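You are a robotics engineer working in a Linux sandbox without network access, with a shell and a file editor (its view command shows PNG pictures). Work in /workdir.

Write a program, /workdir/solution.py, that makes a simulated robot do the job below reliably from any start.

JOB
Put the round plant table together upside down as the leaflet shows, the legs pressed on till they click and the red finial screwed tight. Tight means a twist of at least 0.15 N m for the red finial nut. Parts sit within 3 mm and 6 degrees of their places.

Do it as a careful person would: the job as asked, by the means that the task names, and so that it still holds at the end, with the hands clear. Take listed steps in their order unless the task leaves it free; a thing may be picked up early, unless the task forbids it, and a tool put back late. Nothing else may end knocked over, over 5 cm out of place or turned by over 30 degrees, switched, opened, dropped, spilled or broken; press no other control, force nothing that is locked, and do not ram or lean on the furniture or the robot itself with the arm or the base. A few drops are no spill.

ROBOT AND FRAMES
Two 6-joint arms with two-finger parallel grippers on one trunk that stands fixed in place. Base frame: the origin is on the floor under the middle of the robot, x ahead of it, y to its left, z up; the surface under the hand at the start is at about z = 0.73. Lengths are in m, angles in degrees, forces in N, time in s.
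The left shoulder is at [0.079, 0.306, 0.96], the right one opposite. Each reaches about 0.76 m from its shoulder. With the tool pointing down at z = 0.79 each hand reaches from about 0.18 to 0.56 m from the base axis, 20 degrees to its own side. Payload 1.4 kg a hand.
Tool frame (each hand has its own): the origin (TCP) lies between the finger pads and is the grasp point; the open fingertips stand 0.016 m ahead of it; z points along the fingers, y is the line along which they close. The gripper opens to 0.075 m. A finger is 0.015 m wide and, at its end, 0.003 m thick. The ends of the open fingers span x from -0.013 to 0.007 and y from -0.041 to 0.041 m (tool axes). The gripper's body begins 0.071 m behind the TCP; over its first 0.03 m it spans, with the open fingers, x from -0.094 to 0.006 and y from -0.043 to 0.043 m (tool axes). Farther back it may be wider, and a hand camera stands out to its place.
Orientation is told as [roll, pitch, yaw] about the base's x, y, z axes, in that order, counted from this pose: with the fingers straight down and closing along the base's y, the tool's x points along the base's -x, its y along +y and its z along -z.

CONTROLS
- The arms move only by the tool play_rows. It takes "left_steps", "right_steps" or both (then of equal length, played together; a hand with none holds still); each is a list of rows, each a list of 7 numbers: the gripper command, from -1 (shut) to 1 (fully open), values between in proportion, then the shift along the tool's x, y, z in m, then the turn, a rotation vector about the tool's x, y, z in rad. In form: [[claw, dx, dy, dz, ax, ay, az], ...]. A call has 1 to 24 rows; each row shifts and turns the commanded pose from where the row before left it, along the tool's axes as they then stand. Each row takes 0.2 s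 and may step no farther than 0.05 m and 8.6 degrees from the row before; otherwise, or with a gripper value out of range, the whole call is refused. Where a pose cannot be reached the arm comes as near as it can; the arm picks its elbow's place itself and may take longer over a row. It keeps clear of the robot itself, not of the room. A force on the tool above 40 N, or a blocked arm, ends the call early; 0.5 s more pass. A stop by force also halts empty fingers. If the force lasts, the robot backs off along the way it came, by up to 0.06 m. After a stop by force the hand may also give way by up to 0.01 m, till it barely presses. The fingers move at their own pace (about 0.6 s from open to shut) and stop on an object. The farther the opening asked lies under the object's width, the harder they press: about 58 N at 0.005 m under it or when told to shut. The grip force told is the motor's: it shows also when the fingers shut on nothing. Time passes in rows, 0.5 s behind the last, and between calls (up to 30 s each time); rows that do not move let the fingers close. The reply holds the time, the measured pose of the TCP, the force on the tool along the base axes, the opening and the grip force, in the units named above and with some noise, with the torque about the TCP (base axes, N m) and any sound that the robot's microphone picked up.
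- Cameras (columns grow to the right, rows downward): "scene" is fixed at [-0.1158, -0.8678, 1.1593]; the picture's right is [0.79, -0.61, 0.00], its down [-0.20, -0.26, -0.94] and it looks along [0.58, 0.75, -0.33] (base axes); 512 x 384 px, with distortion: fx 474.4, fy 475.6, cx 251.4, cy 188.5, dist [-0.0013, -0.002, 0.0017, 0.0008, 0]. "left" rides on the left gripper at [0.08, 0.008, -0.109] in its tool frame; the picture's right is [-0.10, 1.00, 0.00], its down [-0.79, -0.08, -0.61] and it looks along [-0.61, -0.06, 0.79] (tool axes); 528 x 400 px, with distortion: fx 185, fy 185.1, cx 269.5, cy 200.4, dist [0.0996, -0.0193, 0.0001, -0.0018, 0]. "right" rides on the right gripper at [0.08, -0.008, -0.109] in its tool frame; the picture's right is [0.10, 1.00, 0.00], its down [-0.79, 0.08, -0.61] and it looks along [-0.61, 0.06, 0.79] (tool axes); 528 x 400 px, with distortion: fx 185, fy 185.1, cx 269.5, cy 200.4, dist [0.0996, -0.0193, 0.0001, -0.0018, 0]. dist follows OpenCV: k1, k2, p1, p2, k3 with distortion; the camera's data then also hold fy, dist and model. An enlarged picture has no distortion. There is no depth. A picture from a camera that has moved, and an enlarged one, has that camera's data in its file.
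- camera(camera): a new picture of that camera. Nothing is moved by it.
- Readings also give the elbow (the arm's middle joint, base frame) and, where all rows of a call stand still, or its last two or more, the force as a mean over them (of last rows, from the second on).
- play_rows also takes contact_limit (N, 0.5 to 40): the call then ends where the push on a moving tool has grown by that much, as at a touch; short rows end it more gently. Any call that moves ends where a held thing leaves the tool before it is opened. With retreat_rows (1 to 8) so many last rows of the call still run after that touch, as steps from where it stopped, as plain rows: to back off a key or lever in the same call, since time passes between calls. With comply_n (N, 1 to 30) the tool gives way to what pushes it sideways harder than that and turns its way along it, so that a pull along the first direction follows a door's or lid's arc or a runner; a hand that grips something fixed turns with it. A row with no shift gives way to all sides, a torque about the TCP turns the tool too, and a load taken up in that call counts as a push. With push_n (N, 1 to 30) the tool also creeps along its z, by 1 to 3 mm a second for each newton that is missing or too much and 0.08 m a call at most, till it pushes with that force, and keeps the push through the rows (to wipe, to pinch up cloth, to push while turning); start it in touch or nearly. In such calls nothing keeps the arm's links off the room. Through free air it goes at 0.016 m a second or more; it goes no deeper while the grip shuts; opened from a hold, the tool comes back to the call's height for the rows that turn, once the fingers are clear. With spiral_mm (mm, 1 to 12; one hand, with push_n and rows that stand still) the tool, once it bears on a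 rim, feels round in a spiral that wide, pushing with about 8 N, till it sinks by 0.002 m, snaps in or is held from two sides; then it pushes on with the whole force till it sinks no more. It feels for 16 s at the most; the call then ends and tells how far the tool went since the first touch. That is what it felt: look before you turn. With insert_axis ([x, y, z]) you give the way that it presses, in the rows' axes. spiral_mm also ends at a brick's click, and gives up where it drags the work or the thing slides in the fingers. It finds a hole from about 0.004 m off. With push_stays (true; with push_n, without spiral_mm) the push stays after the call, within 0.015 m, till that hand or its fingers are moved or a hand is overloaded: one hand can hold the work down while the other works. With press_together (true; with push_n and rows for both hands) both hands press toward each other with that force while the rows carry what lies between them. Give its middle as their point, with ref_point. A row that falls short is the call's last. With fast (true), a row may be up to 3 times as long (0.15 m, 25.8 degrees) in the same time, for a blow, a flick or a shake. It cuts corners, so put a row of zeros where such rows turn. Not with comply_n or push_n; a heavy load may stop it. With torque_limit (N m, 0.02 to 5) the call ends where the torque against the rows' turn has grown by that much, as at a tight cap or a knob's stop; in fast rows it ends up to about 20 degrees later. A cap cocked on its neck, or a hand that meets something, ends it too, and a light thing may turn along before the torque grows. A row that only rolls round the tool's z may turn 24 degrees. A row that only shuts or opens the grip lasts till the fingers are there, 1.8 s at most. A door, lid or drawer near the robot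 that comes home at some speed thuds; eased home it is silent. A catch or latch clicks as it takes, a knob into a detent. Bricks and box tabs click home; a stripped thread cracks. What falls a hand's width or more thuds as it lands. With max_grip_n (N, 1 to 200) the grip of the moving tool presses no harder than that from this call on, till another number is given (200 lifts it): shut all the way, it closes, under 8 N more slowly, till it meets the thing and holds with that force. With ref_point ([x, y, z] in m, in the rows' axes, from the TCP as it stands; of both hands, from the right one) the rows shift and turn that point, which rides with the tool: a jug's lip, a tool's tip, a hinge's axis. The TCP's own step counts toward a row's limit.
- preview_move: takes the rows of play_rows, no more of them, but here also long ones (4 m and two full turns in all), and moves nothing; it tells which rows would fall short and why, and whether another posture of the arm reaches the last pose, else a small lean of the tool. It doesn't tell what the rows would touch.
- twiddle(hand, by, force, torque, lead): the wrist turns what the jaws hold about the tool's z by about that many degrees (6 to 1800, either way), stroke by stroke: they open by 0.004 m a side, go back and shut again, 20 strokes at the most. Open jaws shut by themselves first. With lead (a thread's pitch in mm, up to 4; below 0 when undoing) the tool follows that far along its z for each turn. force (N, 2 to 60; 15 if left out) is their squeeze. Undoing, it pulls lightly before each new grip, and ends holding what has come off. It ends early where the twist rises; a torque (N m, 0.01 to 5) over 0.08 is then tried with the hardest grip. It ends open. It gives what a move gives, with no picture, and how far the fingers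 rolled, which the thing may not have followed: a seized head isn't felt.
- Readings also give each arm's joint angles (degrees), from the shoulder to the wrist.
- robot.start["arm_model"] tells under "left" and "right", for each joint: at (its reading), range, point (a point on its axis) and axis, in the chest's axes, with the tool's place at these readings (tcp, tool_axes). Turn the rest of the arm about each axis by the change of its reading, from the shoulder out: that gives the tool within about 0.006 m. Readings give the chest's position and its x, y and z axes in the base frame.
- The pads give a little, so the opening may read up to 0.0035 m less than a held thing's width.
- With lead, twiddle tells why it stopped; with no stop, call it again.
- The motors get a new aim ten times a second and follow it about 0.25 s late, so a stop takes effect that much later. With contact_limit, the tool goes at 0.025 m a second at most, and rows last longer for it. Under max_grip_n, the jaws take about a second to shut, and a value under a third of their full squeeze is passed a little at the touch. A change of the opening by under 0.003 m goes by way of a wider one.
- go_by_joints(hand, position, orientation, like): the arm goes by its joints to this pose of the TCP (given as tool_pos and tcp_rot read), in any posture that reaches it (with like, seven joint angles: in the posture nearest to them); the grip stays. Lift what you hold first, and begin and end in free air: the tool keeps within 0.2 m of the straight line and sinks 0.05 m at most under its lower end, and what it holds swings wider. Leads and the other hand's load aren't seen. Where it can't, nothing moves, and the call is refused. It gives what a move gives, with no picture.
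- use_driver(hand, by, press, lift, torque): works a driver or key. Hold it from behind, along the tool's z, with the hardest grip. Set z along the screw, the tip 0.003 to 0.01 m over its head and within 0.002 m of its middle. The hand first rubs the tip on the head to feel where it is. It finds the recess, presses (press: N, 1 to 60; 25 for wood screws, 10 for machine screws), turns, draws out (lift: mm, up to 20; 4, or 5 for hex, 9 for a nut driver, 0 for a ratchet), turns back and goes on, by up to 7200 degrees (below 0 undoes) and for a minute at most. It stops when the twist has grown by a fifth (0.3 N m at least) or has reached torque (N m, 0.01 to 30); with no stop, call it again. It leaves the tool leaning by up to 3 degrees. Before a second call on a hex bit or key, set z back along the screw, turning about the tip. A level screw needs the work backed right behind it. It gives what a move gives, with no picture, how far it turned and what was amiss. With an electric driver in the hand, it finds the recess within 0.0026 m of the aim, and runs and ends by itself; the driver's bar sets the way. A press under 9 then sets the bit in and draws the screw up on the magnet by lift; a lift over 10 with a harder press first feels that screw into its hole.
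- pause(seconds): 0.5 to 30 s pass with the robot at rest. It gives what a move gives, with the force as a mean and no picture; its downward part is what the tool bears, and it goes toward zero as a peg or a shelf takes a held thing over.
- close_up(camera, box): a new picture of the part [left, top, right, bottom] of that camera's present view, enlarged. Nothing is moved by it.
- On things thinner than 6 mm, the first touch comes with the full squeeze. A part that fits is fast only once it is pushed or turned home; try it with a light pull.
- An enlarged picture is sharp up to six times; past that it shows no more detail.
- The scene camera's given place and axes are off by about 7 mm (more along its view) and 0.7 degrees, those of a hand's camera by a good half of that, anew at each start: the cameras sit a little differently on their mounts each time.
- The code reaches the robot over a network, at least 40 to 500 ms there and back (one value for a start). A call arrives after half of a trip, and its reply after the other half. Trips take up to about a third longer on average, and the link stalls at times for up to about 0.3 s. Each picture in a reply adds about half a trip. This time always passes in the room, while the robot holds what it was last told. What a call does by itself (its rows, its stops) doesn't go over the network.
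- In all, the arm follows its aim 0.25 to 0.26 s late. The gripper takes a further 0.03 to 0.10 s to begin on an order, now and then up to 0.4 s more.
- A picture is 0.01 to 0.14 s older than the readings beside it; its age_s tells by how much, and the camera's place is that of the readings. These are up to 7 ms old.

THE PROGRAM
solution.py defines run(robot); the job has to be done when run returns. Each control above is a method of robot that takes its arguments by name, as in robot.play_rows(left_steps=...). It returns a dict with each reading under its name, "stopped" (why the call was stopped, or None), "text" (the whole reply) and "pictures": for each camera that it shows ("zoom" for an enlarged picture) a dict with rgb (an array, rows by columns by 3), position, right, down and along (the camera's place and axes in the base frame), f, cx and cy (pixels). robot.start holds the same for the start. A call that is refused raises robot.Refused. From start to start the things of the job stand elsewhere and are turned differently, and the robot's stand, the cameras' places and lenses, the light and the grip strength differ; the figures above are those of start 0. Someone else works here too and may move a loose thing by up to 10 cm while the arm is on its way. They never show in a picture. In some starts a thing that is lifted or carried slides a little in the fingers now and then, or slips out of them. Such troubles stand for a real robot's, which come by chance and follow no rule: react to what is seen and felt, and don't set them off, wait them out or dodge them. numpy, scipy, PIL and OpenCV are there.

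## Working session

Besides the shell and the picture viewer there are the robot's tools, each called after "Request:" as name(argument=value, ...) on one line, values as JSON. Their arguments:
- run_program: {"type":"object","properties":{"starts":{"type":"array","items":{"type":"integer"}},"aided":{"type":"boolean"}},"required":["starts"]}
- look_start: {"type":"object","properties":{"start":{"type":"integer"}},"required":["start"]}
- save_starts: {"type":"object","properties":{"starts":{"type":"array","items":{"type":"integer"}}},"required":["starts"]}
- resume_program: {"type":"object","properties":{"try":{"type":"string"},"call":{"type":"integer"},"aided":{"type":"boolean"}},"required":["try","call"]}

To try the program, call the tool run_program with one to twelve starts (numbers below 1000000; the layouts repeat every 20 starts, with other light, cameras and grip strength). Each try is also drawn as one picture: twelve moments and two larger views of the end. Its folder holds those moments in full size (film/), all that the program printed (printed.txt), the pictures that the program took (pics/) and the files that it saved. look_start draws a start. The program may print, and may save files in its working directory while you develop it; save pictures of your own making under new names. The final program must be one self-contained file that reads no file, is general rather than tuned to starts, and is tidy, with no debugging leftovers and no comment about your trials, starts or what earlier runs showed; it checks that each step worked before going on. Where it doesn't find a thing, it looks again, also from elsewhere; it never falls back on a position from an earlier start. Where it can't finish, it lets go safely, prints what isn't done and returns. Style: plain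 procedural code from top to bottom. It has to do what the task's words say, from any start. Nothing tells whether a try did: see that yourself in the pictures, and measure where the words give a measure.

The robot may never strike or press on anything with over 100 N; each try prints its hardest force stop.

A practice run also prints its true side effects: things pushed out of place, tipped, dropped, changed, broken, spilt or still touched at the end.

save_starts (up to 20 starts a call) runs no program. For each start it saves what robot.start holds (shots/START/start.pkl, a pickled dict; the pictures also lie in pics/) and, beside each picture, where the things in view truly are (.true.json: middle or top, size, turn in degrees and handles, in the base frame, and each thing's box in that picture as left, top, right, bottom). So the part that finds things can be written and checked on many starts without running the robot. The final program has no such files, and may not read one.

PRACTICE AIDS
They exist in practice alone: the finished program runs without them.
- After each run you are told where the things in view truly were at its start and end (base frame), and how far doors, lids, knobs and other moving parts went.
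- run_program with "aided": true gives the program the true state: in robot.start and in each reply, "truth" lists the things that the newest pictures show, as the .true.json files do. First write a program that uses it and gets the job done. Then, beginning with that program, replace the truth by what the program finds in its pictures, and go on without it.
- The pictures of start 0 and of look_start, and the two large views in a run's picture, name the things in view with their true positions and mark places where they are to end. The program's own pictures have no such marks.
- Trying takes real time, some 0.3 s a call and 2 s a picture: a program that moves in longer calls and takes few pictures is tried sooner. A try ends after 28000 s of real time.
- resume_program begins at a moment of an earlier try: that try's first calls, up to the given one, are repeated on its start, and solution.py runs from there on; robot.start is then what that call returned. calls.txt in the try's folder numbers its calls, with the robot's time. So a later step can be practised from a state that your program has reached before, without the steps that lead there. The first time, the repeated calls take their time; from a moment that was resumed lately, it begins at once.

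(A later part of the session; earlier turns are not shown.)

```bash
cd /workdir && cat src/b_shapes.py src/c_vision.py
```

```text
# ------------------------------------------------------------------------------------------ the kit and the hands

BENCH_Z = 0.73
BOARD_HEIGHT = 9 * MM
CORNERS = [(60, 60), (-60, 60), (-60, -60), (60, -60)]
RAIL_DOWELS = [at for a in (-28, 28) for b in (-60, 60) for at in ((a, b), (b, a))]
LEG_PEGS = [(85, y) for y in (169, 231, 293, 355)]
TENON_SPAN = 60 * np.sqrt(2)
STRETCHER_ARMS = [box('cherry', (side * 12.5, side * 99), (-12, 12), (0, 12)) for side in (-1, 1)] + [
    hole(5.2, (side * TENON_SPAN, 0), z) for side in (-1, 1) for z in (0, 12)]

SOLIDS = dict(
    board=[box('pine', (-149.8, 149.8), (-400, 400), (0, 8)), box('felt', (-149.8, 149.8), (-400, 400), (8, 9))]
    + [box('pine', (121, 130.6), (-15.7, 15.7), (9, 17), yaw * DEG) for yaw in (45, 135, 225, 315)]
    + [box('pine', (x - 3.9, x + 3.9), (y - 19.9, y + 19.9), (9, 14))
       for x in (34.2, 56.2, 94.2, 116.2) for y in (-205, -330)]
    + [box('pine', (x - 11.8, x + 11.8), (y - 4.8, y + 4.8), (9, 16.8)) for x in (-100, -35) for y in (-210, -320)]
    + [lathe('dowel', [(4.4, 9), (4.4, 21)], at) for at in LEG_PEGS],
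    top=[lathe('beech', [(113, 0), (120, 3), (120, 10), (113, 16)])]
    + [lathe('dowel', [(4.9, 16), (4.9, 30.3), (3.6, 32)], at) for at in CORNERS]
    + [lathe('dowel', [(2.9, 16), (2.9, 24.6), (1.9, 26)], at) for at in RAIL_DOWELS],
    rail=[box('walnut', (-45.5, 45.5), (-6.5, 6.5), (0, 30)), hole(3.5, (-28, 0), 0), hole(3.5, (28, 0), 0)],
    leg=[lathe('beech', [(13.4, 0), (13.5, 34), (10, 37), (10, 40), (13.4, 44), (13.5, 47), (10.5, 51), (13, 64),
                         (12.5, 80), (9, 121), (12, 126), (12, 135)]),
         lathe('beech', [(4.5, 135), (4.5, 154.2), (2.7, 156)]), hole(5.3, (0, 0), 0)],
    lower=STRETCHER_ARMS + [box('cherry', (-12.5, 12.5), (-12, 12), (0, 6)),
                            lathe('brass', [(2.9, 6), (2.9, 18), (2.1, 19)])],
    upper=STRETCHER_ARMS + [box('cherry', (-12.5, 12.5), (-12, 12), (6, 12)), hole(3.7, (0, 0), 6),
                            hole(3.7, (0, 0), 12)],
    nut=[lathe('red', [(10.5, 0), (12.5, 2), (12.5, 12), (9, 16), (4, 18)]), hole(3.6, (0, 0), 0)],
    foot=[lathe('walnut', [(9.9, 0), (13.9, 4.4), (13.9, 14.4), (10.9, 19.5)]), hole(4.9, (0, 0), 0)])


LEAFLET = [hull('paper', [(x + back, y, z) for x, z in ((0, 0), (152, 263)) for back in (0, 3) for y in (-214, 214)])]
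EASEL = [hull('paper', [(x, y, z) for x, z in ((0, 0), (152, 263), (165, 263), (165, 0)) for y in (-214, 214)])]
STAND = [box('hand', (-100, 162), (-430, 430), (782, 850))] + [
    lathe('hand', [(50, 850), (64, 930), (64, 1000)], (60, y)) for y in (-300, 300)]


def finger(side):
    """One finger, with its pad in the plane y = 0 of the tool, from slices of (z, back x, inner y, outer y)."""
    slices = [(15.5, -6.2, -0.2, 2.6), (-10.9, -28.6, 0.7, 7.5), (-40, -55, 2.6, 19.8), (-52, -92, 3.4, 24.8),
              (-68, -92, 3.4, 24.8)]
    return [hull('hand', [(x, side * y, z) for z, back, *ys in pair for x in (back, 6.5) for y in ys])
            for pair in zip(slices, slices[1:])]


def surface_points(solids, spacing):
    """Points all over the surface of these solids, corners and edges first."""
    points = []
    for solid in solids:
        if 'planes' in solid:
            points += [solid['corners'], along_lines(solid['edges'], spacing / 2)[0]]
            steps = np.linspace(0, 1, 2 + int(4 * solid['reach'] / spacing))
            shares = np.array([(a, b, 1 - a - b) for a in steps for b in steps if a + b <= 1])
            points += list(shares @ solid['corners'][ConvexHull(solid['corners']).simplices])
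        else:
            profile = np.column_stack([solid['radii'], solid['heights']])
            for radius, height in [*profile, *along_lines(np.stack([profile[:-1], profile[1:]], 1), spacing)[0]]:
                angles = np.linspace(0, 2 * np.pi, 4 + int(10 * radius / spacing), endpoint=False)
                points.append(solid['foot'] + ring(radius, height, angles))
    points, kept = np.vstack(points), []
    while len(points):
        kept.append(points[0].copy())
        points = points[length(points - points[0]) > 0.75 * spacing]
    return np.array(kept)


FINGERS = {side: finger(side) for side in (-1, 1)}
PALM = [box('hand', (-93, 6), (-42, 42), (-88, -62)), box('hand', (-92, -70), (-15, 15), (-108, -88)),
        lathe('hand', [(29, -198), (29, -88)], (-44, 0))]
CAMERA_BOOM = [lathe('hand', [(11, -139), (19, -125), (19, -119), (11, -105)], (85, 0)),
               box('hand', (-15, 70), (-6, 6), (-128, -117))]
FINGER_POINTS = {side: np.vstack([solids[0]['corners'], surface_points(solids[:1], 6 * MM),
                                  surface_points(solids[1:], 13 * MM)]) for side, solids in FINGERS.items()}
PALM_POINTS = surface_points(PALM, 20 * MM)
BOOM_POINTS = surface_points(CAMERA_BOOM, 13 * MM)
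POINTS = {kind: surface_points([s for s in solids if s['paint'] != PAINT['hole']], 8 * MM)
          for kind, solids in SOLIDS.items() if kind not in ('board', 'top')}
POINTS['top'] = ring(0.12, np.array([[0], [0.014]]), np.arange(0, 360, 10) * DEG).reshape(-1, 3)
SKINS = {kind: surface_points(SOLIDS[kind], 3.5 * MM) for kind in POINTS if kind != 'top'}
MIDDLES = {kind: (points[:, 2].max() / 2) * Z for kind, points in POINTS.items()}
KIT = dict(rail=4, leg=4, lower=1, upper=1, nut=1, foot=4)
MATERIALS = dict(rail='walnut', leg='beech', lower='cherry', upper='cherry', nut='red', foot='walnut')
SMALL = ('nut', 'foot')
ROUND = ('leg',) + SMALL
TWINS = dict(lower='upper', upper='lower')

# How a loose part may rest, as far as its rough outline tells: its axis that points up, and its height (mm).
STANCES = dict(rail=[(Z, 0), (Y, 0), (X, 0), (Z, 6), (Y, 6)], leg=[(Z, 0), (X, 0)], nut=[(Z, 0)], foot=[(Z, 0)],
               lower=[(Z, 0), (Z, 7), (Y, 0)], upper=[(Z, 0), (Z, 7), (Y, 0)])


def make_body(kind, T, **more):
    return dict(kind=kind, solids=SOLIDS[kind], T=T, **more)


def middle_of(part):
    return apply(part['T'], MIDDLES[part['kind']])


def points_of(part):
    return apply(part['T'], POINTS[part['kind']])


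def resting_pose(kind, up, yaw):
    """The pose of a part that rests on the plane z = 0 with its middle over the origin."""
    R = turn(yaw * Z) @ (turn(np.pi * X) if up[2] < 0 else swing(up, Z))
    return pose(-R @ MIDDLES[kind] - ((POINTS[kind] - MIDDLES[kind]) @ up).min() * Z, R)


def hand_bodies(T, opening):
    fingers = [dict(solids=FINGERS[side], T=T @ pose(side * opening / 2 * Y)) for side in (-1, 1)]
    return fingers + [dict(solids=PALM, T=T)]


# ------------------------------------------------------------------------------------------------------- pictures

def make_view(picture):
    """A picture with its lens and the pose T of its camera (x right, y down, z along)."""
    axes = np.column_stack([picture['right'], picture['down'], picture['along']])
    return dict(T=pose(picture['position'], turn(turn_vector(axes))), rgb=np.asarray(picture['rgb'], np.float32),
                f=np.array([picture['f'], picture.get('fy', picture['f'])]), dist=picture.get('dist', np.zeros(5)),
                centre=np.array([picture['cx'], picture['cy']]), size=np.array(picture['rgb'].shape[1::-1]))


def distort(view, ideal):
    k1, k2, p1, p2, k3 = view['dist']
    a, b = ideal[..., 0], ideal[..., 1]
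    r2 = np.minimum(a * a + b * b, 4.0)
    scale = 1 + r2 * (k1 + r2 * (k2 + r2 * k3))
    return np.stack([a * scale + 2 * p1 * a * b + p2 * (r2 + 2 * a * a),
                     b * scale + 2 * p2 * a * b + p1 * (r2 + 2 * b * b)], -1)


def project(view, points):
    local = (points - view['T'][:3, 3]) @ view['T'][:3, :3]
    ideal = np.clip(local[..., :2] / np.maximum(local[..., 2:], 1e-6), -9, 9)
    return view['centre'] + view['f'] * distort(view, ideal)


def pixel_rays(view, pixels):
    seen = ideal = (pixels - view['centre']) / view['f']
    for _ in range(8):
        ideal = ideal + 0.85 * (seen - distort(view, ideal))
    return unit(np.concatenate([ideal, np.ones_like(ideal[..., :1])], -1)) @ view['T'][:3, :3].T


def in_frame(view, pixels, margin=0):
    return np.all((pixels >= margin) & (pixels <= view['size'] - 1 - margin), -1)


def resolution(view, points):
    """Pixels per millimetre at these points."""
    return view['f'][0] * MM / length(points - view['T'][:3, 3])


def in_sight(view, points, bodies):
    """Which points are in the picture and not hidden by the bodies or the hands."""
    rays = points - view['T'][:3, 3]
    depth = cast(bodies + view['hands'], view['T'][:3, 3], unit(rays))[0]
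    return in_frame(view, project(view, points), 3) & (depth > length(rays) - 4 * MM)


def sample(view, pixels):
    """The colours at a two-dimensional array of pixels."""
    return cv2.remap(view['rgb'], pixels.astype(np.float32), None, cv2.INTER_CUBIC, borderMode=cv2.BORDER_REPLICATE)


CONTRAST = np.array([[1 / 3, 1 / 3, 1 / 3], [2, 0, -2], [2, -3, 0]])


def visible_edges(view, bodies, others, spacing):
    """The edges that the bodies should show: points, pixels, normals in the picture, paint on either side."""
    eye, points, ways = view['T'][:3, 3], [], []
    for body in bodies:
        local_eye = apply(inverse(body['T']), eye)
        for solid in body['solids']:
            at, way = solid_edges(solid, local_eye, spacing * length(solid['middle'] - local_eye) / view['f'][0])
            points.append(apply(body['T'], at))
            ways.append(way @ body['T'][:3, :3].T)
    points, ways = np.vstack(points), np.vstack(ways)
    across = np.cross(ways, unit(points - eye))
    keep = in_frame(view, project(view, points), 4) & (length(across) > 0.3)
    points, ways, across = points[keep], ways[keep], unit(across[keep])
    rays = unit(np.vstack([points - 0.04 * MM * across, points + 0.04 * MM * across]) - eye)
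    depth, normal, paint, _ = (a.reshape(2, len(points), *a.shape[1:]) for a in cast(bodies + others, eye, rays))
    outline = (paint[0] != paint[1]) | (np.abs(depth[0] - depth[1]) > 3 * MM)
    keep = (depth.min(0) > length(points - eye) - 1.5 * MM) & (outline | (np.sum(normal[0] * normal[1], 1) < 0.8))
    keep &= depth.min(0) < length(points - eye) + 1.5 * MM
    points, ways, across = points[keep], ways[keep], across[keep]
    pixels = project(view, points)
    slopes = np.stack([project(view, points + 1e-5 * axis) - pixels for axis in (X, Y, Z)], -1) / 1e-5
    normals = unit(np.einsum('nij,nj->ni', slopes, ways)) @ [[0, 1], [-1, 0]]
    normals *= np.sign(np.einsum('ni,nij,nj->n', normals, slopes, across))[:, None]
    return dict(points=points, pixels=pixels, normals=normals, slopes=np.einsum('ni,nij->nj', normals, slopes),
                paint=paint.T[keep], outline=outline[keep])


def edge_candidates(view, edges, reach):
    """For each expected edge, the offsets (px) and strengths of the likeliest real edges within reach of it."""
    step = max(0.5, reach / 24)
    offsets = np.arange(-np.ceil(reach / step) - 3, np.ceil(reach / step) + 4) * step
    line = edges['pixels'][:, None] + offsets[:, None] * edges['normals'][:, None]
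    beside = (edges['normals'] @ [[0, 1], [-1, 0]])[:, None]
    colours = sum(sample(view, line + k * beside) for k in (-1.5, -0.5, 0.5, 1.5)) / 4
    change = (colours[:, 4:] + 2 * colours[:, 3:-1] - 2 * colours[:, 1:-3] - colours[:, :-4]) @ CONTRAST.T / 4
    expected = (PALETTE[edges['paint'][:, 1]] - PALETTE[edges['paint'][:, 0]]) @ CONTRAST.T
    plain = length(expected)[:, None]
    score = np.maximum(np.einsum('nsc,nc->ns', change, unit(expected)) * (plain > 60),
                       np.abs(change[..., 0]) * np.interp(plain, (70, 95), (1, 0)))
    score = score / (colours.mean((1, 2))[:, None] + 30)
    before, here, after = score[:, :-2], score[:, 1:-1], score[:, 2:]
    peaks = np.where((here > before) & (here >= after) & in_frame(view, line[:, 3:-3], 1), here, 0)
    exact = offsets[3:-3] + step * (before - after) / np.minimum(2 * (before - 2 * here + after), -1e-9)
    best = np.argsort(-peaks, 1)[:, :4]
    peaks = np.take_along_axis(peaks, best, 1)
    strength = np.clip((peaks - 0.015) / 0.05, 0, 1) * peaks / np.maximum(peaks[:, :1], 1e-9)
    return np.where(strength > 0, np.take_along_axis(exact, best, 1), 0), strength


def match_edges(rates, offsets, strength, weight, reach, information, pull):
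    """The change of the unknowns that lays the expected edges on real ones, by soft matches that grow ever sharper.

    rates tells how each edge moves (px) with each unknown; information and pull are the prior. Also returned are the
    information won and how well each edge was met (0 to 1).
    """
    change = np.zeros(rates.shape[1])
    for share in np.linspace(0, 1.25, 11):
        width = (reach / 2) ** max(1 - share, 0) * np.maximum(0.8, reach / 12) ** min(share, 1)
        misses = offsets - (rates @ change)[:, None]
        likely = strength * np.exp(-0.5 * (misses / width[:, None]) ** 2)
        likely /= likely.sum(1, keepdims=True) + 0.08
        met = likely.sum(1)
        sure = weight / (0.6 * width) ** 2
        won = rates.T @ (rates * (sure * met)[:, None])
        change = np.linalg.solve(information + won, information @ pull + rates.T @ (sure * (likely * offsets).sum(1)))
    return change, won, met


def spread(shift, tilt):
    """The information matrix of a pose that is known to these standard deviations."""
    return np.diag(1 / np.concatenate([np.broadcast_to(shift, 3), np.broadcast_to(tilt, 3)]) ** 2)


def fit_pose(views, bodies, others, prior, information, reaches, start=None):
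    """Moves the bodies, which ride on the frame prior, till their edges lie on those in the views.

    Returns that frame's new pose T, the information won, and the share and number of outline points that met a real edge.
    """
    T, local = prior if start is None else start, inverse(prior)
    sharpness = np.array([resolution(view, bodies[0]['T'][:3, 3]) for view in views])
    for widest in reaches:
        moved = [dict(body, T=T @ local @ body['T']) for body in bodies]
        parts = []
        for view, reach in zip(views, np.maximum(widest * sharpness / sharpness.max(initial=0), 3)):
            edges = visible_edges(view, moved, others + view.get('hands', []), 4 + reach / 4)
            if len(edges['points']):
                rates = np.hstack([edges['slopes'], np.cross(edges['points'] - T[:3, 3], edges['slopes'])])
                weight = np.where(edges['outline'], 1.0, 0.5) * min(0.5, 40 / len(rates))
                inner = length(edges['pixels'][:, None] - edges['pixels'][edges['outline']]).min(1, initial=99) > 5
                parts.append((rates, *edge_candidates(view, edges, reach), weight, np.full(len(rates), float(reach)),
                              edges['outline'], inner))
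        if not parts:
            return dict(T=T, won=np.zeros((6, 6)), share=0.0, count=0, creases=0.0)
        *data, outline, inner = (np.concatenate(column) for column in zip(*parts))
        change, won, met = match_edges(*data, information, twist_between(T, prior))
        T = nudged(T, change)
    count = met[outline].sum()
    return dict(T=T, won=won, share=count / max(outline.sum(), 1), count=count, creases=np.sum(met[inner] - 0.5) / len(met))
```

```bash
cd /workdir && cat src/d_arm.py src/y_dev.py
```

```text
# ----------------------------------------------------------------------------------------------- the arms' model

JOINT_AXES = (2, 1, 1, 1, 2, 0)
LINKS = np.array([(0, 0, 0), (0.02, 0, 0), (0, 0, 0.264), (0.245, 0, 0.06), (0.074, 0, 0), (0, 0, 0)])
TOOL = pose((0.1661, 0, -0.0438), turn(90 * DEG * Y))
LOWEST = np.array([-110, -60, -62, -85, -80, -114]) * DEG
HIGHEST = np.array([110, 114, 78, 85, 80, 114]) * DEG
LEVERS = np.array([0.45, 0.45, 0.4, 0.25, 0.18, 0.1])
FRICTION = np.array([0.2, 0.8, 0.55, 0.5, 0.6, 0.35]) * DEG
JERKS = np.array([0.04, 0.12, 0.15, 0.12, 0.1, 0.08]) * DEG
STIFFNESS = np.array([80.0, 80.0, 80.0, 10.0, 10.0, 10.0])
FULL_OPENING = 0.075
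IDLE_OPENING = 0.02

# An arm's errors, six numbers each: joint offsets, sag per N m, backlash, the base's pose, the tool's pose, and a
# rest that holds only near the present posture.
ERROR_GUESS = np.array([[0] * 6, [0, 0.08, 0.18, 0.45, 0.4, 0], [-0.15, -0.05, -0.04, -0.04, -0.08, -0.05],
                        [0] * 6, [0] * 6, [0] * 6]) * DEG
ERROR_SPREAD = np.array([[1.6 * DEG] * 6, np.array([0.01, 0.07, 0.13, 0.25, 0.3, 0.3]) * DEG, [0.05 * DEG] * 6,
                         [8 * MM] * 3 + [DEG] * 3, [3 * MM] * 3 + [0.5 * DEG] * 3, [0.7 * MM] * 3 + [0.15 * DEG] * 3])


def joint_frames(arm, angles):
    """The frames behind each joint, and the tool's, for any number of postures."""
    frames = [np.broadcast_to(pose(arm['base']), angles.shape[:-1] + (4, 4))]
    for joint, axis in enumerate(JOINT_AXES):
        step = np.tile(pose(LINKS[joint]), angles.shape[:-1] + (1, 1))
        a, b = (axis + 1) % 3, (axis + 2) % 3
        step[..., a, a] = step[..., b, b] = np.cos(angles[..., joint])
        step[..., b, a] = np.sin(angles[..., joint])
        step[..., a, b] = -step[..., b, a]
        frames.append(frames[-1] @ step)
    return frames[1:] + [frames[-1] @ TOOL]


def jacobian(frames, point):
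    """How a point on the tool shifts and turns with each joint."""
    axes = np.stack([frame[..., :3, axis] for frame, axis in zip(frames, JOINT_AXES)], -2)
    origins = np.stack([frame[..., :3, 3] for frame in frames[:6]], -2)
    return np.concatenate([np.cross(axes, point[..., None, :] - origins), axes], -1).swapaxes(-1, -2)


def joint_errors(arm, angles):
    frames = joint_frames(arm, angles)
    weights = [(1, LINKS[2] / 2, 13.0), (2, LINKS[3] / 2, 9.0), (3, LINKS[4] * 0.7, 4.5), (4, 0.06 * X, 10.0)]
    torque = sum(-weight * jacobian(frames, (frames[link] @ [*at, 1])[..., :3])[..., 2, :] * (np.arange(6) <= link)
                 for link, at, weight in weights)
    return arm['errors'][0] + arm['errors'][1] * torque + arm['errors'][2] * arm['lash']


def mountings(arm):
    """The true poses of an arm's base and tool, each counted from where the readings have it."""
    pivot = pose(arm['base'] + [0.3, 0, -0.15])
    return nudged(pivot, arm['errors'][3]) @ inverse(pivot), nudged(np.eye(4), arm['errors'][4] + arm['errors'][5])


def hand_pose(arm, angles=None):
    """Where the hand truly is at these joint readings."""
    angles = arm['angles'] if angles is None else angles
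    base, tool = mountings(arm)
    return base @ joint_frames(arm, angles + joint_errors(arm, angles))[-1] @ tool


def posture_for(arm, T):
    """The joint readings that truly bring the hand to T (one pose or many); NaN where it is too far."""
    base, tool = mountings(arm)
    wrist = inverse(base) @ T @ inverse(TOOL @ tool)
    x, y, z = np.moveaxis(wrist[..., :3, 3] - arm['base'], -1, 0)
    heading = np.arctan2(y, x)
    cos, sin = np.cos(heading)[..., None], np.sin(heading)[..., None]
    ahead, aside = cos * wrist[..., 0, :3] + sin * wrist[..., 1, :3], cos * wrist[..., 1, :3] - sin * wrist[..., 0, :3]
    pitch = np.arctan2(-wrist[..., 2, 0], ahead[..., 0])
    out, up = np.hypot(x, y) - LINKS[1, 0] - LINKS[4, 0] * np.cos(pitch), z + LINKS[4, 0] * np.sin(pitch)
    upper, fore, span = LINKS[2, 2], length(LINKS[3]), np.hypot(out, up)
    cosine = (upper ** 2 + span ** 2 - fore ** 2) / (2 * upper * span)
    shoulder = np.pi / 2 - np.arctan2(up, out) - np.arccos(np.where(np.abs(cosine) < 1, cosine, np.nan))
    slope = np.arctan2(LINKS[3, 2], LINKS[3, 0]) - np.arctan2(up - upper * np.cos(shoulder),
                                                              out - upper * np.sin(shoulder))
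    angles = np.stack([heading, shoulder, slope - shoulder, pitch - slope, np.arcsin(np.clip(aside[..., 0], -1, 1)),
                       np.arctan2(-aside[..., 2], aside[..., 1])], -1)
    return angles - joint_errors(arm, angles - arm['errors'][0])


def room_in_joints(angles):
    """How far postures are from the nearest joint limit; below zero beyond it."""
    return np.nan_to_num(np.minimum(angles - LOWEST, HIGHEST - angles), nan=-1.0).min(-1)


def error_rates(arm):
    """How the hand's true pose changes with each of the arm's errors."""
    here, steps = hand_pose(arm), np.eye(36).reshape(36, 6, 6) * 0.002
    return np.column_stack([twist_between(here, hand_pose(dict(arm, errors=arm['errors'] + step))) / 0.002
                            for step in steps])


def learn_errors(arm, rates, T, won):
    """Takes it into the arm's calibration that a picture, with the information won, put the hand at T."""
    before = rates @ arm['doubt'] @ rates.T
    gain = arm['doubt'] @ rates.T @ np.linalg.inv(before)
    for _ in range(2):
        arm['errors'] = arm['errors'] + (gain @ twist_between(hand_pose(arm), T)).reshape(6, 6)
    doubt = arm['doubt'] - gain @ (before - np.linalg.inv(np.linalg.inv(before) + won)) @ gain.T
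    arm['doubt'] = (doubt + doubt.T) / 2


def fade_rest(arm, kept):
    """Forgets a share of that part of the calibration which holds only for one posture."""
    arm['errors'][5] *= kept
    arm['doubt'][30:] *= kept
    arm['doubt'][:, 30:] *= kept
    arm['doubt'][30:, 30:] += (1 - kept ** 2) * np.diag(ERROR_SPREAD[5] ** 2)


def read_arm(arm, reply):
    """Takes over an arm's readings; its joint angles are refined by the tool's pose, which is told more finely."""
    name = arm['name']
    roll, pitch, yaw = np.array(reply[name + '_tcp_rot']) * DEG
    arm['read'] = pose(reply[name + '_tool_pos'], turn(yaw * Z) @ turn(pitch * Y) @ turn(roll * X) @ turn(np.pi * Y))
    angles = (np.delete(reply[name + '_joint angles'], 2) - [0, 0, 90, 0, 90, 0]) * arm['signs'] * DEG
    frames = joint_frames(arm, angles)
    scale = np.repeat([12.0, 1.0], 3)
    rates = jacobian(frames, frames[-1][:3, 3]) * scale[:, None]
    angles += np.linalg.solve(rates.T @ rates + np.eye(6), rates.T @ (scale * twist_between(frames[-1], arm['read'])))
    moved = angles - arm.get('angles', angles)
    arm['lash'] = np.clip(arm['lash'] + moved / (0.15 * DEG), -1, 1)
    fade_rest(arm, np.exp(-length(moved) / 0.4))
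    arm.update(angles=angles, moved=moved, opening=reply[name + '_opening'], squeeze=reply[name + '_grip_force'],
               force=np.array(reply[name + '_wrist_force']), torque=np.array(reply[name + '_ft_torque']))


def make_arm(start, name):
    side = 1 if name == 'left' else -1
    base = np.array([*start['arm_model'][name]['point'][0][:2], 0]) + start['chest position']
    arm = dict(name=name, side=side, base=base, signs=np.array([-side, 1, 1, 1, side, -side]), lash=np.zeros(6),
               errors=ERROR_GUESS.copy(), doubt=np.diag(ERROR_SPREAD.ravel() ** 2), claw=1.0, held=None,
               leads=np.array([-FRICTION, FRICTION]))
    read_arm(arm, start)
    arm.update(aim=arm['angles'], mount=inverse(arm['read']) @ make_view(start['pictures'][name])['T'])
    learn_errors(arm, error_rates(arm), arm['read'], spread(5 * MM, 5 * DEG))
    return arm


# ------------------------------------------------------------------------------------------- keeping clear of things

def other_arm(world, arm):
    return world['arms'][HANDS[arm['name'] == 'left']]


LIMBS = [lathe('hand', [(36, -30), (36, 295)]), hull('hand', [(x, y, z + x / 4) for x in (-35, 280) for y in (-36, 36)
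                                                              for z in (-36, 50)]),
         box('hand', (0, 105), (-36, 36), (-32, 95))]


def arm_bodies(arm, angles=None):
    """An arm as an obstacle, with its hand, its camera and what it holds."""
    angles = arm['angles'] if angles is None else angles
    T, frames = hand_pose(arm, angles), joint_frames(arm, angles)
    bodies = hand_bodies(T, arm['opening']) + [dict(solids=CAMERA_BOOM, T=T @ pose(arm['side'] * 8 * MM * Y))]
    bodies += [dict(solids=[limb], T=frame) for limb, frame in zip(LIMBS, frames[1:4])]
    return bodies + ([dict(arm['held'], T=T @ arm['grip'])] if arm['held'] else [])


def resting_parts(world):
    return [part for part in world['parts'] if not any(arm['held'] is part for arm in world['arms'].values())]


def without(bodies, *left_out):
    return [body for body in bodies if not any(body is other for other in left_out)]


def scenery(world):
    return [world['board'], world['top']] + world['fixtures'] + resting_parts(world)


def obstacles(world, arm):
    return scenery(world) + world['unknown'] + [dict(body, berth=0.02) for body in arm_bodies(other_arm(world, arm))]


def distances(bodies, points, floor=BENCH_Z):
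    """The distance of each point from the bench and from the bodies less their berth, up to 0.07 m."""
    flat = points.reshape(-1, 3)
    least = np.minimum(flat[:, 2] - floor, 0.07)
    for body in bodies:
        middles = np.array([solid['middle'] for solid in body['solids']])
        reach = max(length(solid['middle'] - middles.mean(0)) + solid['reach'] for solid in body['solids'])
        near = np.flatnonzero(length(flat - apply(body['T'], middles.mean(0))) < reach + 0.07)
        local = apply(inverse(body['T']), flat[near])
        for solid in body['solids'] if len(near) else []:
            close = np.abs(local[:, 2] - solid['middle'][2]) < solid['reach'] + 0.03
            found = solid_distance(solid, local[close]) - body.get('berth', 0)
            least[near[close]] = np.minimum(least[near[close]], found)
    return least.reshape(points.shape[:-1])


def hand_points(arm, opening):
    fingers = [FINGER_POINTS[side] + side * opening / 2 * Y for side in (-1, 1)]
    return np.vstack(fingers + [PALM_POINTS, BOOM_POINTS + arm['side'] * 8 * MM * Y])


def carried_points(arm, opening=None):
    """The hand with what it holds, in the tool's frame; empty fingers both as they are and at an opening to come."""
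    if arm['held']:
        return np.vstack([hand_points(arm, arm['opening']), apply(arm['grip'], POINTS[arm['held']['kind']])])
    return np.unique(np.vstack([hand_points(arm, arm['opening']), hand_points(arm, opening or arm['opening'])]), axis=0)


def spread_out(poses, points):
    return points @ poses[:, :3, :3].swapaxes(1, 2) + poses[:, None, :3, 3]


def clearance(arm, postures, points, bodies):
    """For each posture, how far the tool's points, the wrist and the forearm stay from the bodies."""
    frames = joint_frames(arm, postures)
    bones = np.concatenate([spread_out(frames[2], np.linspace(0.3, 1, 5)[:, None] * LINKS[3]),
                            spread_out(frames[3], np.array([(0.074, 0, 0.06), (0.04, 0, 0.04)]))], 1)
    found = distances(bodies, np.concatenate([bones, spread_out(hand_pose(arm, postures), points)], 1))
    # The robot keeps off its own stand by its readings, so these have to be clear of it as well.
    as_read = distances([dict(solids=STAND, T=np.eye(4), berth=7 * MM)], spread_out(frames[-1], points), floor=0)
    return np.minimum(found[:, :bones.shape[1]].min(1) - 0.038, np.minimum(found.min(1), as_read.min(1)))


def between(start, goal, step):
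    count = max(2, int(length((goal - start) * LEVERS) / step) + 2)
    return start + np.linspace(0, 1, count)[:, None] * (goal - start)


def find_path(world, arm, goal, opening):
    """Postures that lead to the goal well clear of everything: the shortest way through ever wider samples."""
    start, points, bodies = arm['angles'], carried_points(arm, opening), obstacles(world, arm)
    ends = np.array([start, goal])
    at_ends = clearance(arm, ends, points, bodies)

    def free(postures, margin):
        away = length((postures[:, None] - ends) * LEVERS)
        needed = np.minimum(margin, (at_ends - 1.5 * MM + 0.1 * away).min(1))
        return clearance(arm, postures, points, bodies) >= needed

    random = np.random.default_rng(0)
    for count, scatter, margin in ((0, 0, 0.018), (40, 0.04, 0.018), (60, 0.09, 0.016), (100, 0.16, 0.010)):
        samples = start + random.uniform(-0.2, 1.2, (count, 1)).clip(0, 1) * (goal - start)
        samples += (random.normal(size=(count, 6)) * [0.6, 1, 1, 0.5, 0.3, 0.3] - [0, 0.8, 0.5, 0, 0, 0]) * scatter / LEVERS
        nodes = np.vstack([ends, samples.clip(LOWEST, HIGHEST)])
        nodes = nodes[free(nodes, margin)]
        costs, cleared = length((nodes[:, None] - nodes) * LEVERS) + 0.02, set()
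        for _ in range(count + 1):
            total, previous = dijkstra(costs, indices=1, return_predecessors=True)
            if np.isinf(total[0]):
                break
            way = [0]
            while way[-1] != 1:
                way.append(previous[way[-1]])
            for a, b in zip(way, way[1:]):
                if (a, b) not in cleared and not free(between(nodes[a], nodes[b], 0.015), margin).all():
                    costs[a, b] = costs[b, a] = np.inf
                    break
                cleared.add((a, b))
            else:
                return list(nodes[way[1:]])
    raise Setback('no clear way for the %s arm' % arm['name'])


# ------------------------------------------------------------------------------------------------ moving the arms

def take_reply(world, reply):
    for arm in world['arms'].values():
        read_arm(arm, reply)
        if arm['held'] and 'snap' in reply['text']:
            arm['held']['clicked'] = True
    return reply


def reset_aims(world):
    """Makes the arms' commanded poses known, at the start and after any stop, by ordering them to where they stand."""
    robot = world['robot']
    for arm in world['arms'].values():
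        R = arm['read'][:3, :3] @ turn(np.pi * Y)
        angles = np.array([np.arctan2(R[2, 1], R[2, 2]), -np.arcsin(R[2, 0]), np.arctan2(R[1, 0], R[0, 0])]) / DEG
        like = np.insert(arm['angles'] * arm['signs'] / DEG + [0, 0, 90, 0, 90, 0], 2, 0)
        arm['aim'] = arm['angles']
        with suppress(robot.Refused):
            take_reply(world, robot.go_by_joints(hand=arm['name'], position=arm['read'][:3, 3].tolist(),
                                                 orientation=angles.tolist(), like=like.tolist()))


def play(world, arm, aims, opening=None, pace=0.04, **options):
    """Leads the motors' aim through these postures, at up to pace metres a row."""
    if opening is not None:
        arm['claw'] = float(np.clip(2 * opening / FULL_OPENING - 1, -1, 1))
    steps = []
    for start, goal in zip([arm['aim'], *aims], aims):
        fine = joint_frames(arm, start + np.linspace(0, 1, 9)[:, None] * (goal - start))[-1]
        twists = np.array([twist_between(a, b) for a, b in zip(fine, fine[1:])])
        count = 1 + int(8 * max(length(twists[:, :3]).max(), length(twists[:, 3:]).max() * 0.31) / pace)
        steps += [start + (goal - start) * (k + 1) / count for k in range(count)]
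    for first in range(0, len(steps), 24):
        batch = steps[first:first + 24]
        poses = joint_frames(arm, np.array([arm['aim'], *batch]))[-1]
        rows = [[arm['claw'], *twist_between(np.eye(4), step).tolist()] for step in inverse(poses[:-1]) @ poses[1:]]
        reply = take_reply(world, world['robot'].play_rows(**{arm['name'] + '_steps': rows}, **options))
        arm['aim'] = batch[-1]
        stopped = reply['stopped'] or 'out of reach' * ('out of reach' in reply['text'])
        if stopped:
            reset_aims(world)
        if arm['held'] and arm['opening'] < 4 * MM:
            lost, arm['held'] = arm['held'], None
            forget(world, lost)
            raise Setback('the %s slipped out of the fingers' % lost['kind'])
        if stopped:
            raise Stop('the %s arm was %s' % (arm['name'], stopped))


def led_aims(arm, postures):
    """Aims for going through these postures: they lead each joint by what its friction holds back."""
    aims, lead = [], 0.7 * (arm['aim'] - arm['angles']).clip(*arm['leads']) + 0.3 * arm['leads'].mean(0)
    for start, goal in zip([arm['angles'], *postures], postures):
        lead = np.where(np.abs(goal - start) > 0.02 * DEG, np.where(goal > start, arm['leads'][1], arm['leads'][0]), lead)
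        aims.append(goal + lead)
    return np.array(aims)


def follow(world, arm, postures, opening=None, pace=0.04):
    """Moves through these postures in free air, and learns by how much the aim has to lead each joint either way."""
    play(world, arm, led_aims(arm, postures), opening, pace)
    lead = (arm['aim'] - arm['angles']).clip(-2 * FRICTION, 2 * FRICTION)
    for row, way in enumerate((-1, 1)):
        tried = way * lead > np.minimum(way * arm['leads'][row] - 0.01 * DEG, np.where(way * arm['moved'] > 0.1 * DEG, 0, 1))
        arm['leads'][row] += 0.5 * tried * (lead - arm['leads'][row])


def travel(world, arm, goal, opening=None):
    follow(world, arm, find_path(world, arm, goal, opening) + [goal], opening)


def reach(arm, T):
    posture = posture_for(arm, T)
    if room_in_joints(posture) < -0.5 * DEG:
        raise Setback('out of the %s arm\'s reach' % arm['name'])
    return posture


def glide(world, arm, T, opening=None, pace=0.015):
    """Moves the hand along a straight line."""
    start = hand_pose(arm)
    twist = twist_between(start, T)
    shares = [*np.linspace(0, 1, 2 + int(length(twist[:3]) / 0.02))[1:], 1]
    follow(world, arm, [reach(arm, nudged(start, share * twist)) for share in shares], opening, pace)


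def home_in(world, arm, T, points, tolerance_mm, steps, way=-Z):
    """Inches the hand towards T till these points of the tool are within the tolerance (across a way down, in height).

    A joint never moves without a little jerk, so each step moves only the joints that are worth it.
    """
    across, height = np.array(tolerance_mm) * MM
    scale = np.diag([1 / across, 1 / across, 1 / height]) @ (np.eye(3) + np.outer(way + Z, Z))

    def miss(angles):
        hand = hand_pose(arm, angles)
        off = (apply(T, points) - apply(hand, points)) @ scale.T / np.sqrt(len(points))
        return np.concatenate([off.ravel(), twist_between(hand, T)[3:] * 0.02 / across])

    for step in range(steps + 1):
        now = miss(arm['angles'])
        note('  home', step, apply(hand_pose(arm), points[0]) - apply(T, points[0]), length(now), (arm['angles'] - posture_for(arm, T))[None] / DEG)  # DEV
        if length(now) < 1 or step == steps:
            return length(now)
        rates = np.column_stack([now - miss(arm['angles'] + 0.001 * joint) for joint in np.eye(6)]) / 0.001
        moves = [np.linalg.pinv(rates * used) @ now * used for used in itertools.product((0, 1), repeat=6) if any(used)]
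        move = min(moves, key=lambda move: np.sum((now - rates @ move) ** 2) + np.sum((rates * JERKS * (move != 0)) ** 2))
        follow(world, arm, [arm['angles'] + move])


def bear(world, arm, postures, forces, point, pace=0.02, **options):
    """Moves through the postures while a point of the tool bears on what it touches with these forces.

    The joints are springs, so a force is had by leading the aim beyond the posture.
    """
    frames = joint_frames(arm, np.array(postures))
    rates = jacobian(frames, spread_out(frames[-1], point[None])[:, 0])[:, :3]
    torques = np.einsum('ni,nij->nj', np.broadcast_to(forces, (len(postures), 3)), rates)
    play(world, arm, led_aims(arm, postures) + torques / STIFFNESS, pace=pace, **options)


def set_fingers(world, arm, opening):
    play(world, arm, [arm['aim']], opening)


def ease(world, arm, opening=None):
    """Takes the load off the joints, and then opens the fingers if that is asked."""
    play(world, arm, [arm['angles'] + arm['leads'].mean(0)], pace=0.02)
    if opening:
        set_fingers(world, arm, opening)


# DEVBLOCK
import pickle, time, traceback
NOTES = []
CLOCK = [0.0, 0]
ECHO = [False]
def fmt(a):
    if isinstance(a, np.ndarray):
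        if a.shape == (6,): return '[%.1f %.1f %.1f|%.2f %.2f %.2f]' % (*(a[:3] / MM), *(a[3:] / DEG))
        if a.shape == (3,): return '(%.1f %.1f %.1f)' % tuple(a / MM)
        if a.shape == (4, 4): return '<%.1f %.1f %.1f yaw %.1f tilt %.1f>' % (*(a[:3, 3] / MM), np.arctan2(a[1, 0], a[0, 0]) / DEG, np.arccos(np.clip(a[2, 2], -1, 1)) / DEG)
        return np.array2string(a, precision=3, suppress_small=True)
    if isinstance(a, (float, np.floating)): return '%.3g' % a
    if isinstance(a, (list, tuple)): return '[' + ' '.join(fmt(b) for b in a) + ']'
    return str(a)
def note(*a):
    line = '%d %.0fs ' % (CLOCK[1], CLOCK[0]) + ' '.join(fmt(b) for b in a)
    NOTES.append(line)
    if ECHO[0]: print(line)
class Recorder:
    def __init__(self, robot):
        self.robot, self.start, self.Refused, self.log = robot, robot.start, robot.Refused, []
    def __getattr__(self, name):
        def call(**k):
            t = time.time()
            try:
                r = getattr(self.robot, name)(**k)
            except self.Refused as e:
                self.log.append((name, k, str(e), 0)); note('REFUSED', name, e); raise
            self.log.append((name, k, dict(r, pictures={c: {k: v for k, v in p.items() if k != 'rgb'} for c, p in r['pictures'].items()}), time.time() - t))
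            CLOCK[0] = r.get('clock', CLOCK[0]); CLOCK[1] = len(self.log)
            extra = [l for l in r['text'].split('\n') if not l.startswith(('clock', 'left_', 'right_', 'chest', 'stops so', 'taken', 'left joints', 'right joints')) and 'times; it has' not in l]
            if extra or r['stopped']: note('TEXT', name, r['stopped'], extra)
            return r
        return call
def dev_run(job, robot):
    rec = Recorder(robot); t = time.time(); c = time.process_time()
    try:
        job(rec)
    except Exception:
        print(traceback.format_exc()[-900:])
    print('calls', len(rec.log), 'pics', sum(n in ('camera', 'close_up') for n, *_ in rec.log), 'real %.0f cpu %.0f' % (time.time() - t, time.process_time() - c), 'MB', __import__('resource').getrusage(0).ru_maxrss // 1024)
    open('notes.txt', 'w').write('\n'.join(NOTES) + '\n')
    pickle.dump(KEPT, open('kept.pkl', 'wb'))
    slim = lambda r: r if isinstance(r, str) else dict(r, pictures={c: {k: v for k, v in p.items() if k != 'rgb'} for c, p in r['pictures'].items()})
    pickle.dump((rec.start, [(n, k, slim(r), t) for n, k, r, t in rec.log]), open('log.pkl', 'wb'))
KEPT = []
def keep(world, tag, view, **more):
    v = dict(view, rgb=cv2.imencode('.png', view['rgb'].astype(np.uint8))[1]); v.pop('maps', None)
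    KEPT.append(dict(tag=tag, call=CLOCK[1], view=v, scenery=[dict(b) for b in scenery(world)], gains=dict(world['gains']), **more))
def checkpoint(world):
    pickle.dump(dict(world, robot=None, lenses={k: dict(v, rgb=None) for k, v in world['lenses'].items()}, views=[]), open('world_%d.pkl' % CLOCK[1], 'wb'))
def restore(robot, path):
    world = pickle.load(open(path, 'rb')); world['robot'] = robot
    return world
```

```bash
cd /workdir && cat t45.py dev.py kv.py n.sh m_drop.py; export OMP_NUM_THREADS=1; python3 kv.py 027:133:386,389,392
```

```text
from dev import *
ECHO[0]=True
a=sys.argv[1];K=kept(folder(a));w=load_world(sorted(glob.glob(folder(a)+'/world_*.pkl'))[0])
for c in map(int,a.split(':')[2].split(',')):
    k=[k for k in K if k['call']==c and k['tag']=='examine'][0]
    S=k['scenery'];w.update(board=S[0],top=S[1],parts=[b for b in S if b.get('kind') in KIT],gains=k['gains'])
    for arm in w['arms'].values(): arm['held']=None
    part=min(w['parts'],key=lambda p:length(p['T'][:3,3]-k['part']['T'][:3,3]))
    measure_part(w,k['view'],part)
import glob,pickle,time,sys,json
import os
if os.path.exists("/workdir/v/m.png"): os.remove("/workdir/v/m.png")
exec(compile(''.join(open(f).read() for f in sorted(glob.glob('/workdir/src/[a-y]_*.py'))),'/workdir/build.py','exec'))
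open('/workdir/build.py','w').write(''.join(open(f).read() for f in sorted(glob.glob('/workdir/src/[a-y]_*.py'))))
np.set_printoptions(precision=2,suppress=True,linewidth=200)
KIND={'walnut apron rail':'rail','walnut bun foot':'foot','stretcher with the stud':'lower','stretcher with the middle hole':'upper','turned table leg':'leg','red finial nut':'nut','round plant table top':'top'}
def things(r):
    t=r['truth']; return t['things'] if isinstance(t,dict) else t
def true_board(tr):
    t=([t for t in tr if t['name'].endswith('table top')]+[dict(centre=[.405,-.09],yaw=-90)])[0]
    return pose([*t['centre'][:2],0.73],turn(Z*(t['yaw']+90)*DEG))
def tw(t): return np.r_[t[:3]/MM,t[3:]/DEG]
def overlay(view,bodies,others=[],sc=2,sp=3,gain=1):
    im=cv2.resize(np.clip(view['rgb'][:,:,::-1]*gain,0,255).astype(np.uint8),None,fx=sc,fy=sc,interpolation=cv2.INTER_CUBIC)
    e=visible_edges(view,bodies,others,sp)
    for p,o in zip(e['pixels'],e['outline']):
        p=np.round((p+0.5)*sc-0.5).astype(int); im[p[1],p[0]]=(0,255,0) if o else (255,0,255)
    return im
def save(ims,n=3,name='v/m.png'):
    H=max(i.shape[0] for i in ims); W=max(i.shape[1] for i in ims)
    o=[cv2.copyMakeBorder(i,0,H-i.shape[0],0,W-i.shape[1],0) for i in ims]
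    while len(o)%n: o.append(o[0]*0)
    cv2.imwrite('/workdir/'+name,np.vstack([np.hstack(o[i:i+n]) for i in range(0,len(o),n)]))
def tool(r,h):
    a=np.array(r[h+'_tcp_rot'])*DEG
    return pose(r[h+'_tool_pos'],turn(a[2]*Z)@turn(a[1]*Y)@turn(a[0]*X)@np.diag([-1.,1,-1]))
import types
def truths(s):
    out=[]
    for c in ('scene','left','right'):
        for t in json.load(open(f'/workdir/shots/{s}/pics/000_{c}.true.json'))['things']:
            if t['name'] in KIND and not any(o['centre']==t['centre'] for o in out): out.append(t)
    return out
def start_world(s):
    st=pickle.load(open(f'/workdir/shots/{s}/start.pkl','rb'))
    w=make_world(types.SimpleNamespace(start=st));get_bearings(w);return w
HALF=dict(rail=15,foot=9.8,nut=9,leg=78,lower=9.5,upper=6)
def true_bodies(tr,w=None):
    D=np.eye(4) if w is None else w['board']['T']@inverse(true_board(tr));out=[]
    for t in tr:
        k=KIND.get(t['name'],'top')
        if k=='top': continue
        tilt=t.get('tilt',0);R=turn(t['yaw']*DEG*Z)@turn((tilt if tilt>80 else 0)*DEG*X)
        out.append(make_body(k,D@pose(t['centre'],R)@pose(-HALF[k]*MM*Z),tilt=tilt))
    return out
def mapim(w,v):
    m=material_maps(w,v);im=np.zeros(v['rgb'].shape)
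    for n,c in dict(walnut=(0,255,0),red=(0,0,255),cherry=(255,0,255),beech=(255,200,100)).items(): im+=((m[n]+1)/2*(m[n]!=0))[...,None]*c
    im[m['red']==0]=60
    return im.clip(0,255).astype(np.uint8)
def load_world(f):
    w=pickle.load(open(f,'rb'))
    for v in w['views']: v['rgb']=np.float32(v['rgb'])
    return w
def compare(w,s):
    P=true_bodies(truths(s%20),w);out=[];used=[]
    for p in P:
        c=[q for q in w['parts'] if q['kind']==p['kind']]
        q=min(c,key=lambda q:length(middle_of(q)-middle_of(p)),default=None)
        e=99 if q is None else length(middle_of(q)-middle_of(p))/MM
        if e>15: out.append('MISS %s(%d,%d)'%(p['kind'],*middle_of(p)[:2]*1000));continue
        used.append(q);tl=np.arccos(q['T'][2,2])/DEG
        if e>3 or abs(tl-p['tilt'])>8: out.append('%s(%d,%d) e%.0f T%d/%d'%(p['kind'],*middle_of(p)[:2]*1000,e,tl,p['tilt']))
    return '; '.join(out+['FALSE %s%s'%(q['kind'],fmt(q['T'])) for q in without(w['parts'],*used)])
def replay(folder,both=True):
    st,log=pickle.load(open(folder+'/log.pkl','rb'));arms={n:make_arm(st,n) for n in HANDS};out=[]
    nom={n:dict(a,errors=np.zeros((6,6))) for n,a in arms.items()};cmd={n:a['read'] for n,a in arms.items()}
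    for i,(n,k,r,t) in enumerate(log,1):
        if isinstance(r,str): continue
        h=k.get('hand') or ('left' if 'left_steps' in k else 'right' if 'right_steps' in k else k.get('camera'))
        if h not in arms: continue
        a=arms[h];aims=[]
        if n=='go_by_joints': cmd[h]=joint_frames(a,a['angles'])[-1]
        for row in k.get(h+'_steps',[]):
            cmd[h]=cmd[h]@nudged(np.eye(4),np.array(row[1:]));aims.append(posture_for(nom[h],cmd[h]))
        before=a['angles']
        if h+'_tcp_rot' not in r: continue
        read_arm(a,r)
        if r['stopped']: cmd.update({o:tool(r,o) for o in HANDS if both or o==h})
        out.append(dict(i=i,name=n,hand=h,aims=aims,aim=posture_for(nom[h],cmd[h]),angles=a['angles'],before=before,clock=r['clock']))
    return out
def kept(folder):
    K=pickle.load(open(folder+'/kept.pkl','rb'))
    for k in K: k['view']['rgb']=np.float32(cv2.imdecode(k['view']['rgb'],1))
    return K
def show_kept(k,sc=1,gain=1.3):
    v=k['view'];B=[k['best']] if 'best' in k else []
    if k['tag']!='examine': B+=[b for b in k['scenery'] if b.get('kind')=='top' or 'place' in b]
    im=overlay(v,B,v['hands'],sc=sc,sp=5,gain=gain);cv2.putText(im,'%s %d'%(k['tag'],k['call']),(5,15),0,0.5,(255,255,255));return im
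def folder(a):
    r,s=a.split(':')[:2];return '/workdir/runs/%03d_start%s'%(int(r),s)
from dev import *
ims=[]
for a in sys.argv[1:]:
    K=kept(folder(a))
    for c in map(int,a.split(':')[2].split(',')): ims.append(show_kept(K[c] if c<0 else min(K,key=lambda k:abs(k['call']-c))))
save(ims,min(3,len(ims)))
#!/bin/bash
# n.sh run start from to [pattern]
awk -v a=$3 -v b=$4 '$1>=a && $1<=b' /workdir/runs/$(printf %03d $((10#$1)))_start$2/notes.txt | grep -E "${5:-.}" | sed -E 's/ \[\[.*\]\]$//; s/^([0-9]+) [0-9]+s/\1/' | grep -v "None .stops so far" | cut -c1-${W:-220} | head -${H:-45}


real_travel = travel
DROP = dict(rail=0.25, leg=0.3, lower=0.6, upper=0.6, nut=0.5, foot=0.25)
def travel(world, arm, goal, opening=None):
    part = arm['held']
    if part and 'rolled' not in part and len(world.setdefault('drops', [])) < 9:
        part['rolled'] = True
        r = world.setdefault('dice', np.random.default_rng(int(abs(arm['angles'].sum()) * 1e6)))
        if r.random() < DROP[part['kind']] * 0.4 ** world['drops'].count(part['kind']):
            world['drops'].append(part['kind'])
            first = find_path(world, arm, goal, opening)[0]
            follow(world, arm, [arm['angles'] + r.uniform(0, 0.6) * (first - arm['angles'])])
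            note('SABOTAGE', part['kind'], held_part(arm)['T']); print('(drop %s)' % part['kind'])
            set_fingers(world, arm, arm['opening'] + 0.008)
            set_fingers(world, arm, 0)
    return real_travel(world, arm, goal, opening)


def job(robot):
    world = make_world(robot)
    try:
        get_bearings(world)
        reset_aims(world)
        search(world, KIT)
        assemble(world)
        clear_hands(world)
    except Setback as setback:
        print('Giving up:', setback)
    print('Not done: ' + ', '.join(still_to_do(world)) if still_to_do(world) else 'The table is put together.')

def run(robot):
    dev_run(job, robot)
```

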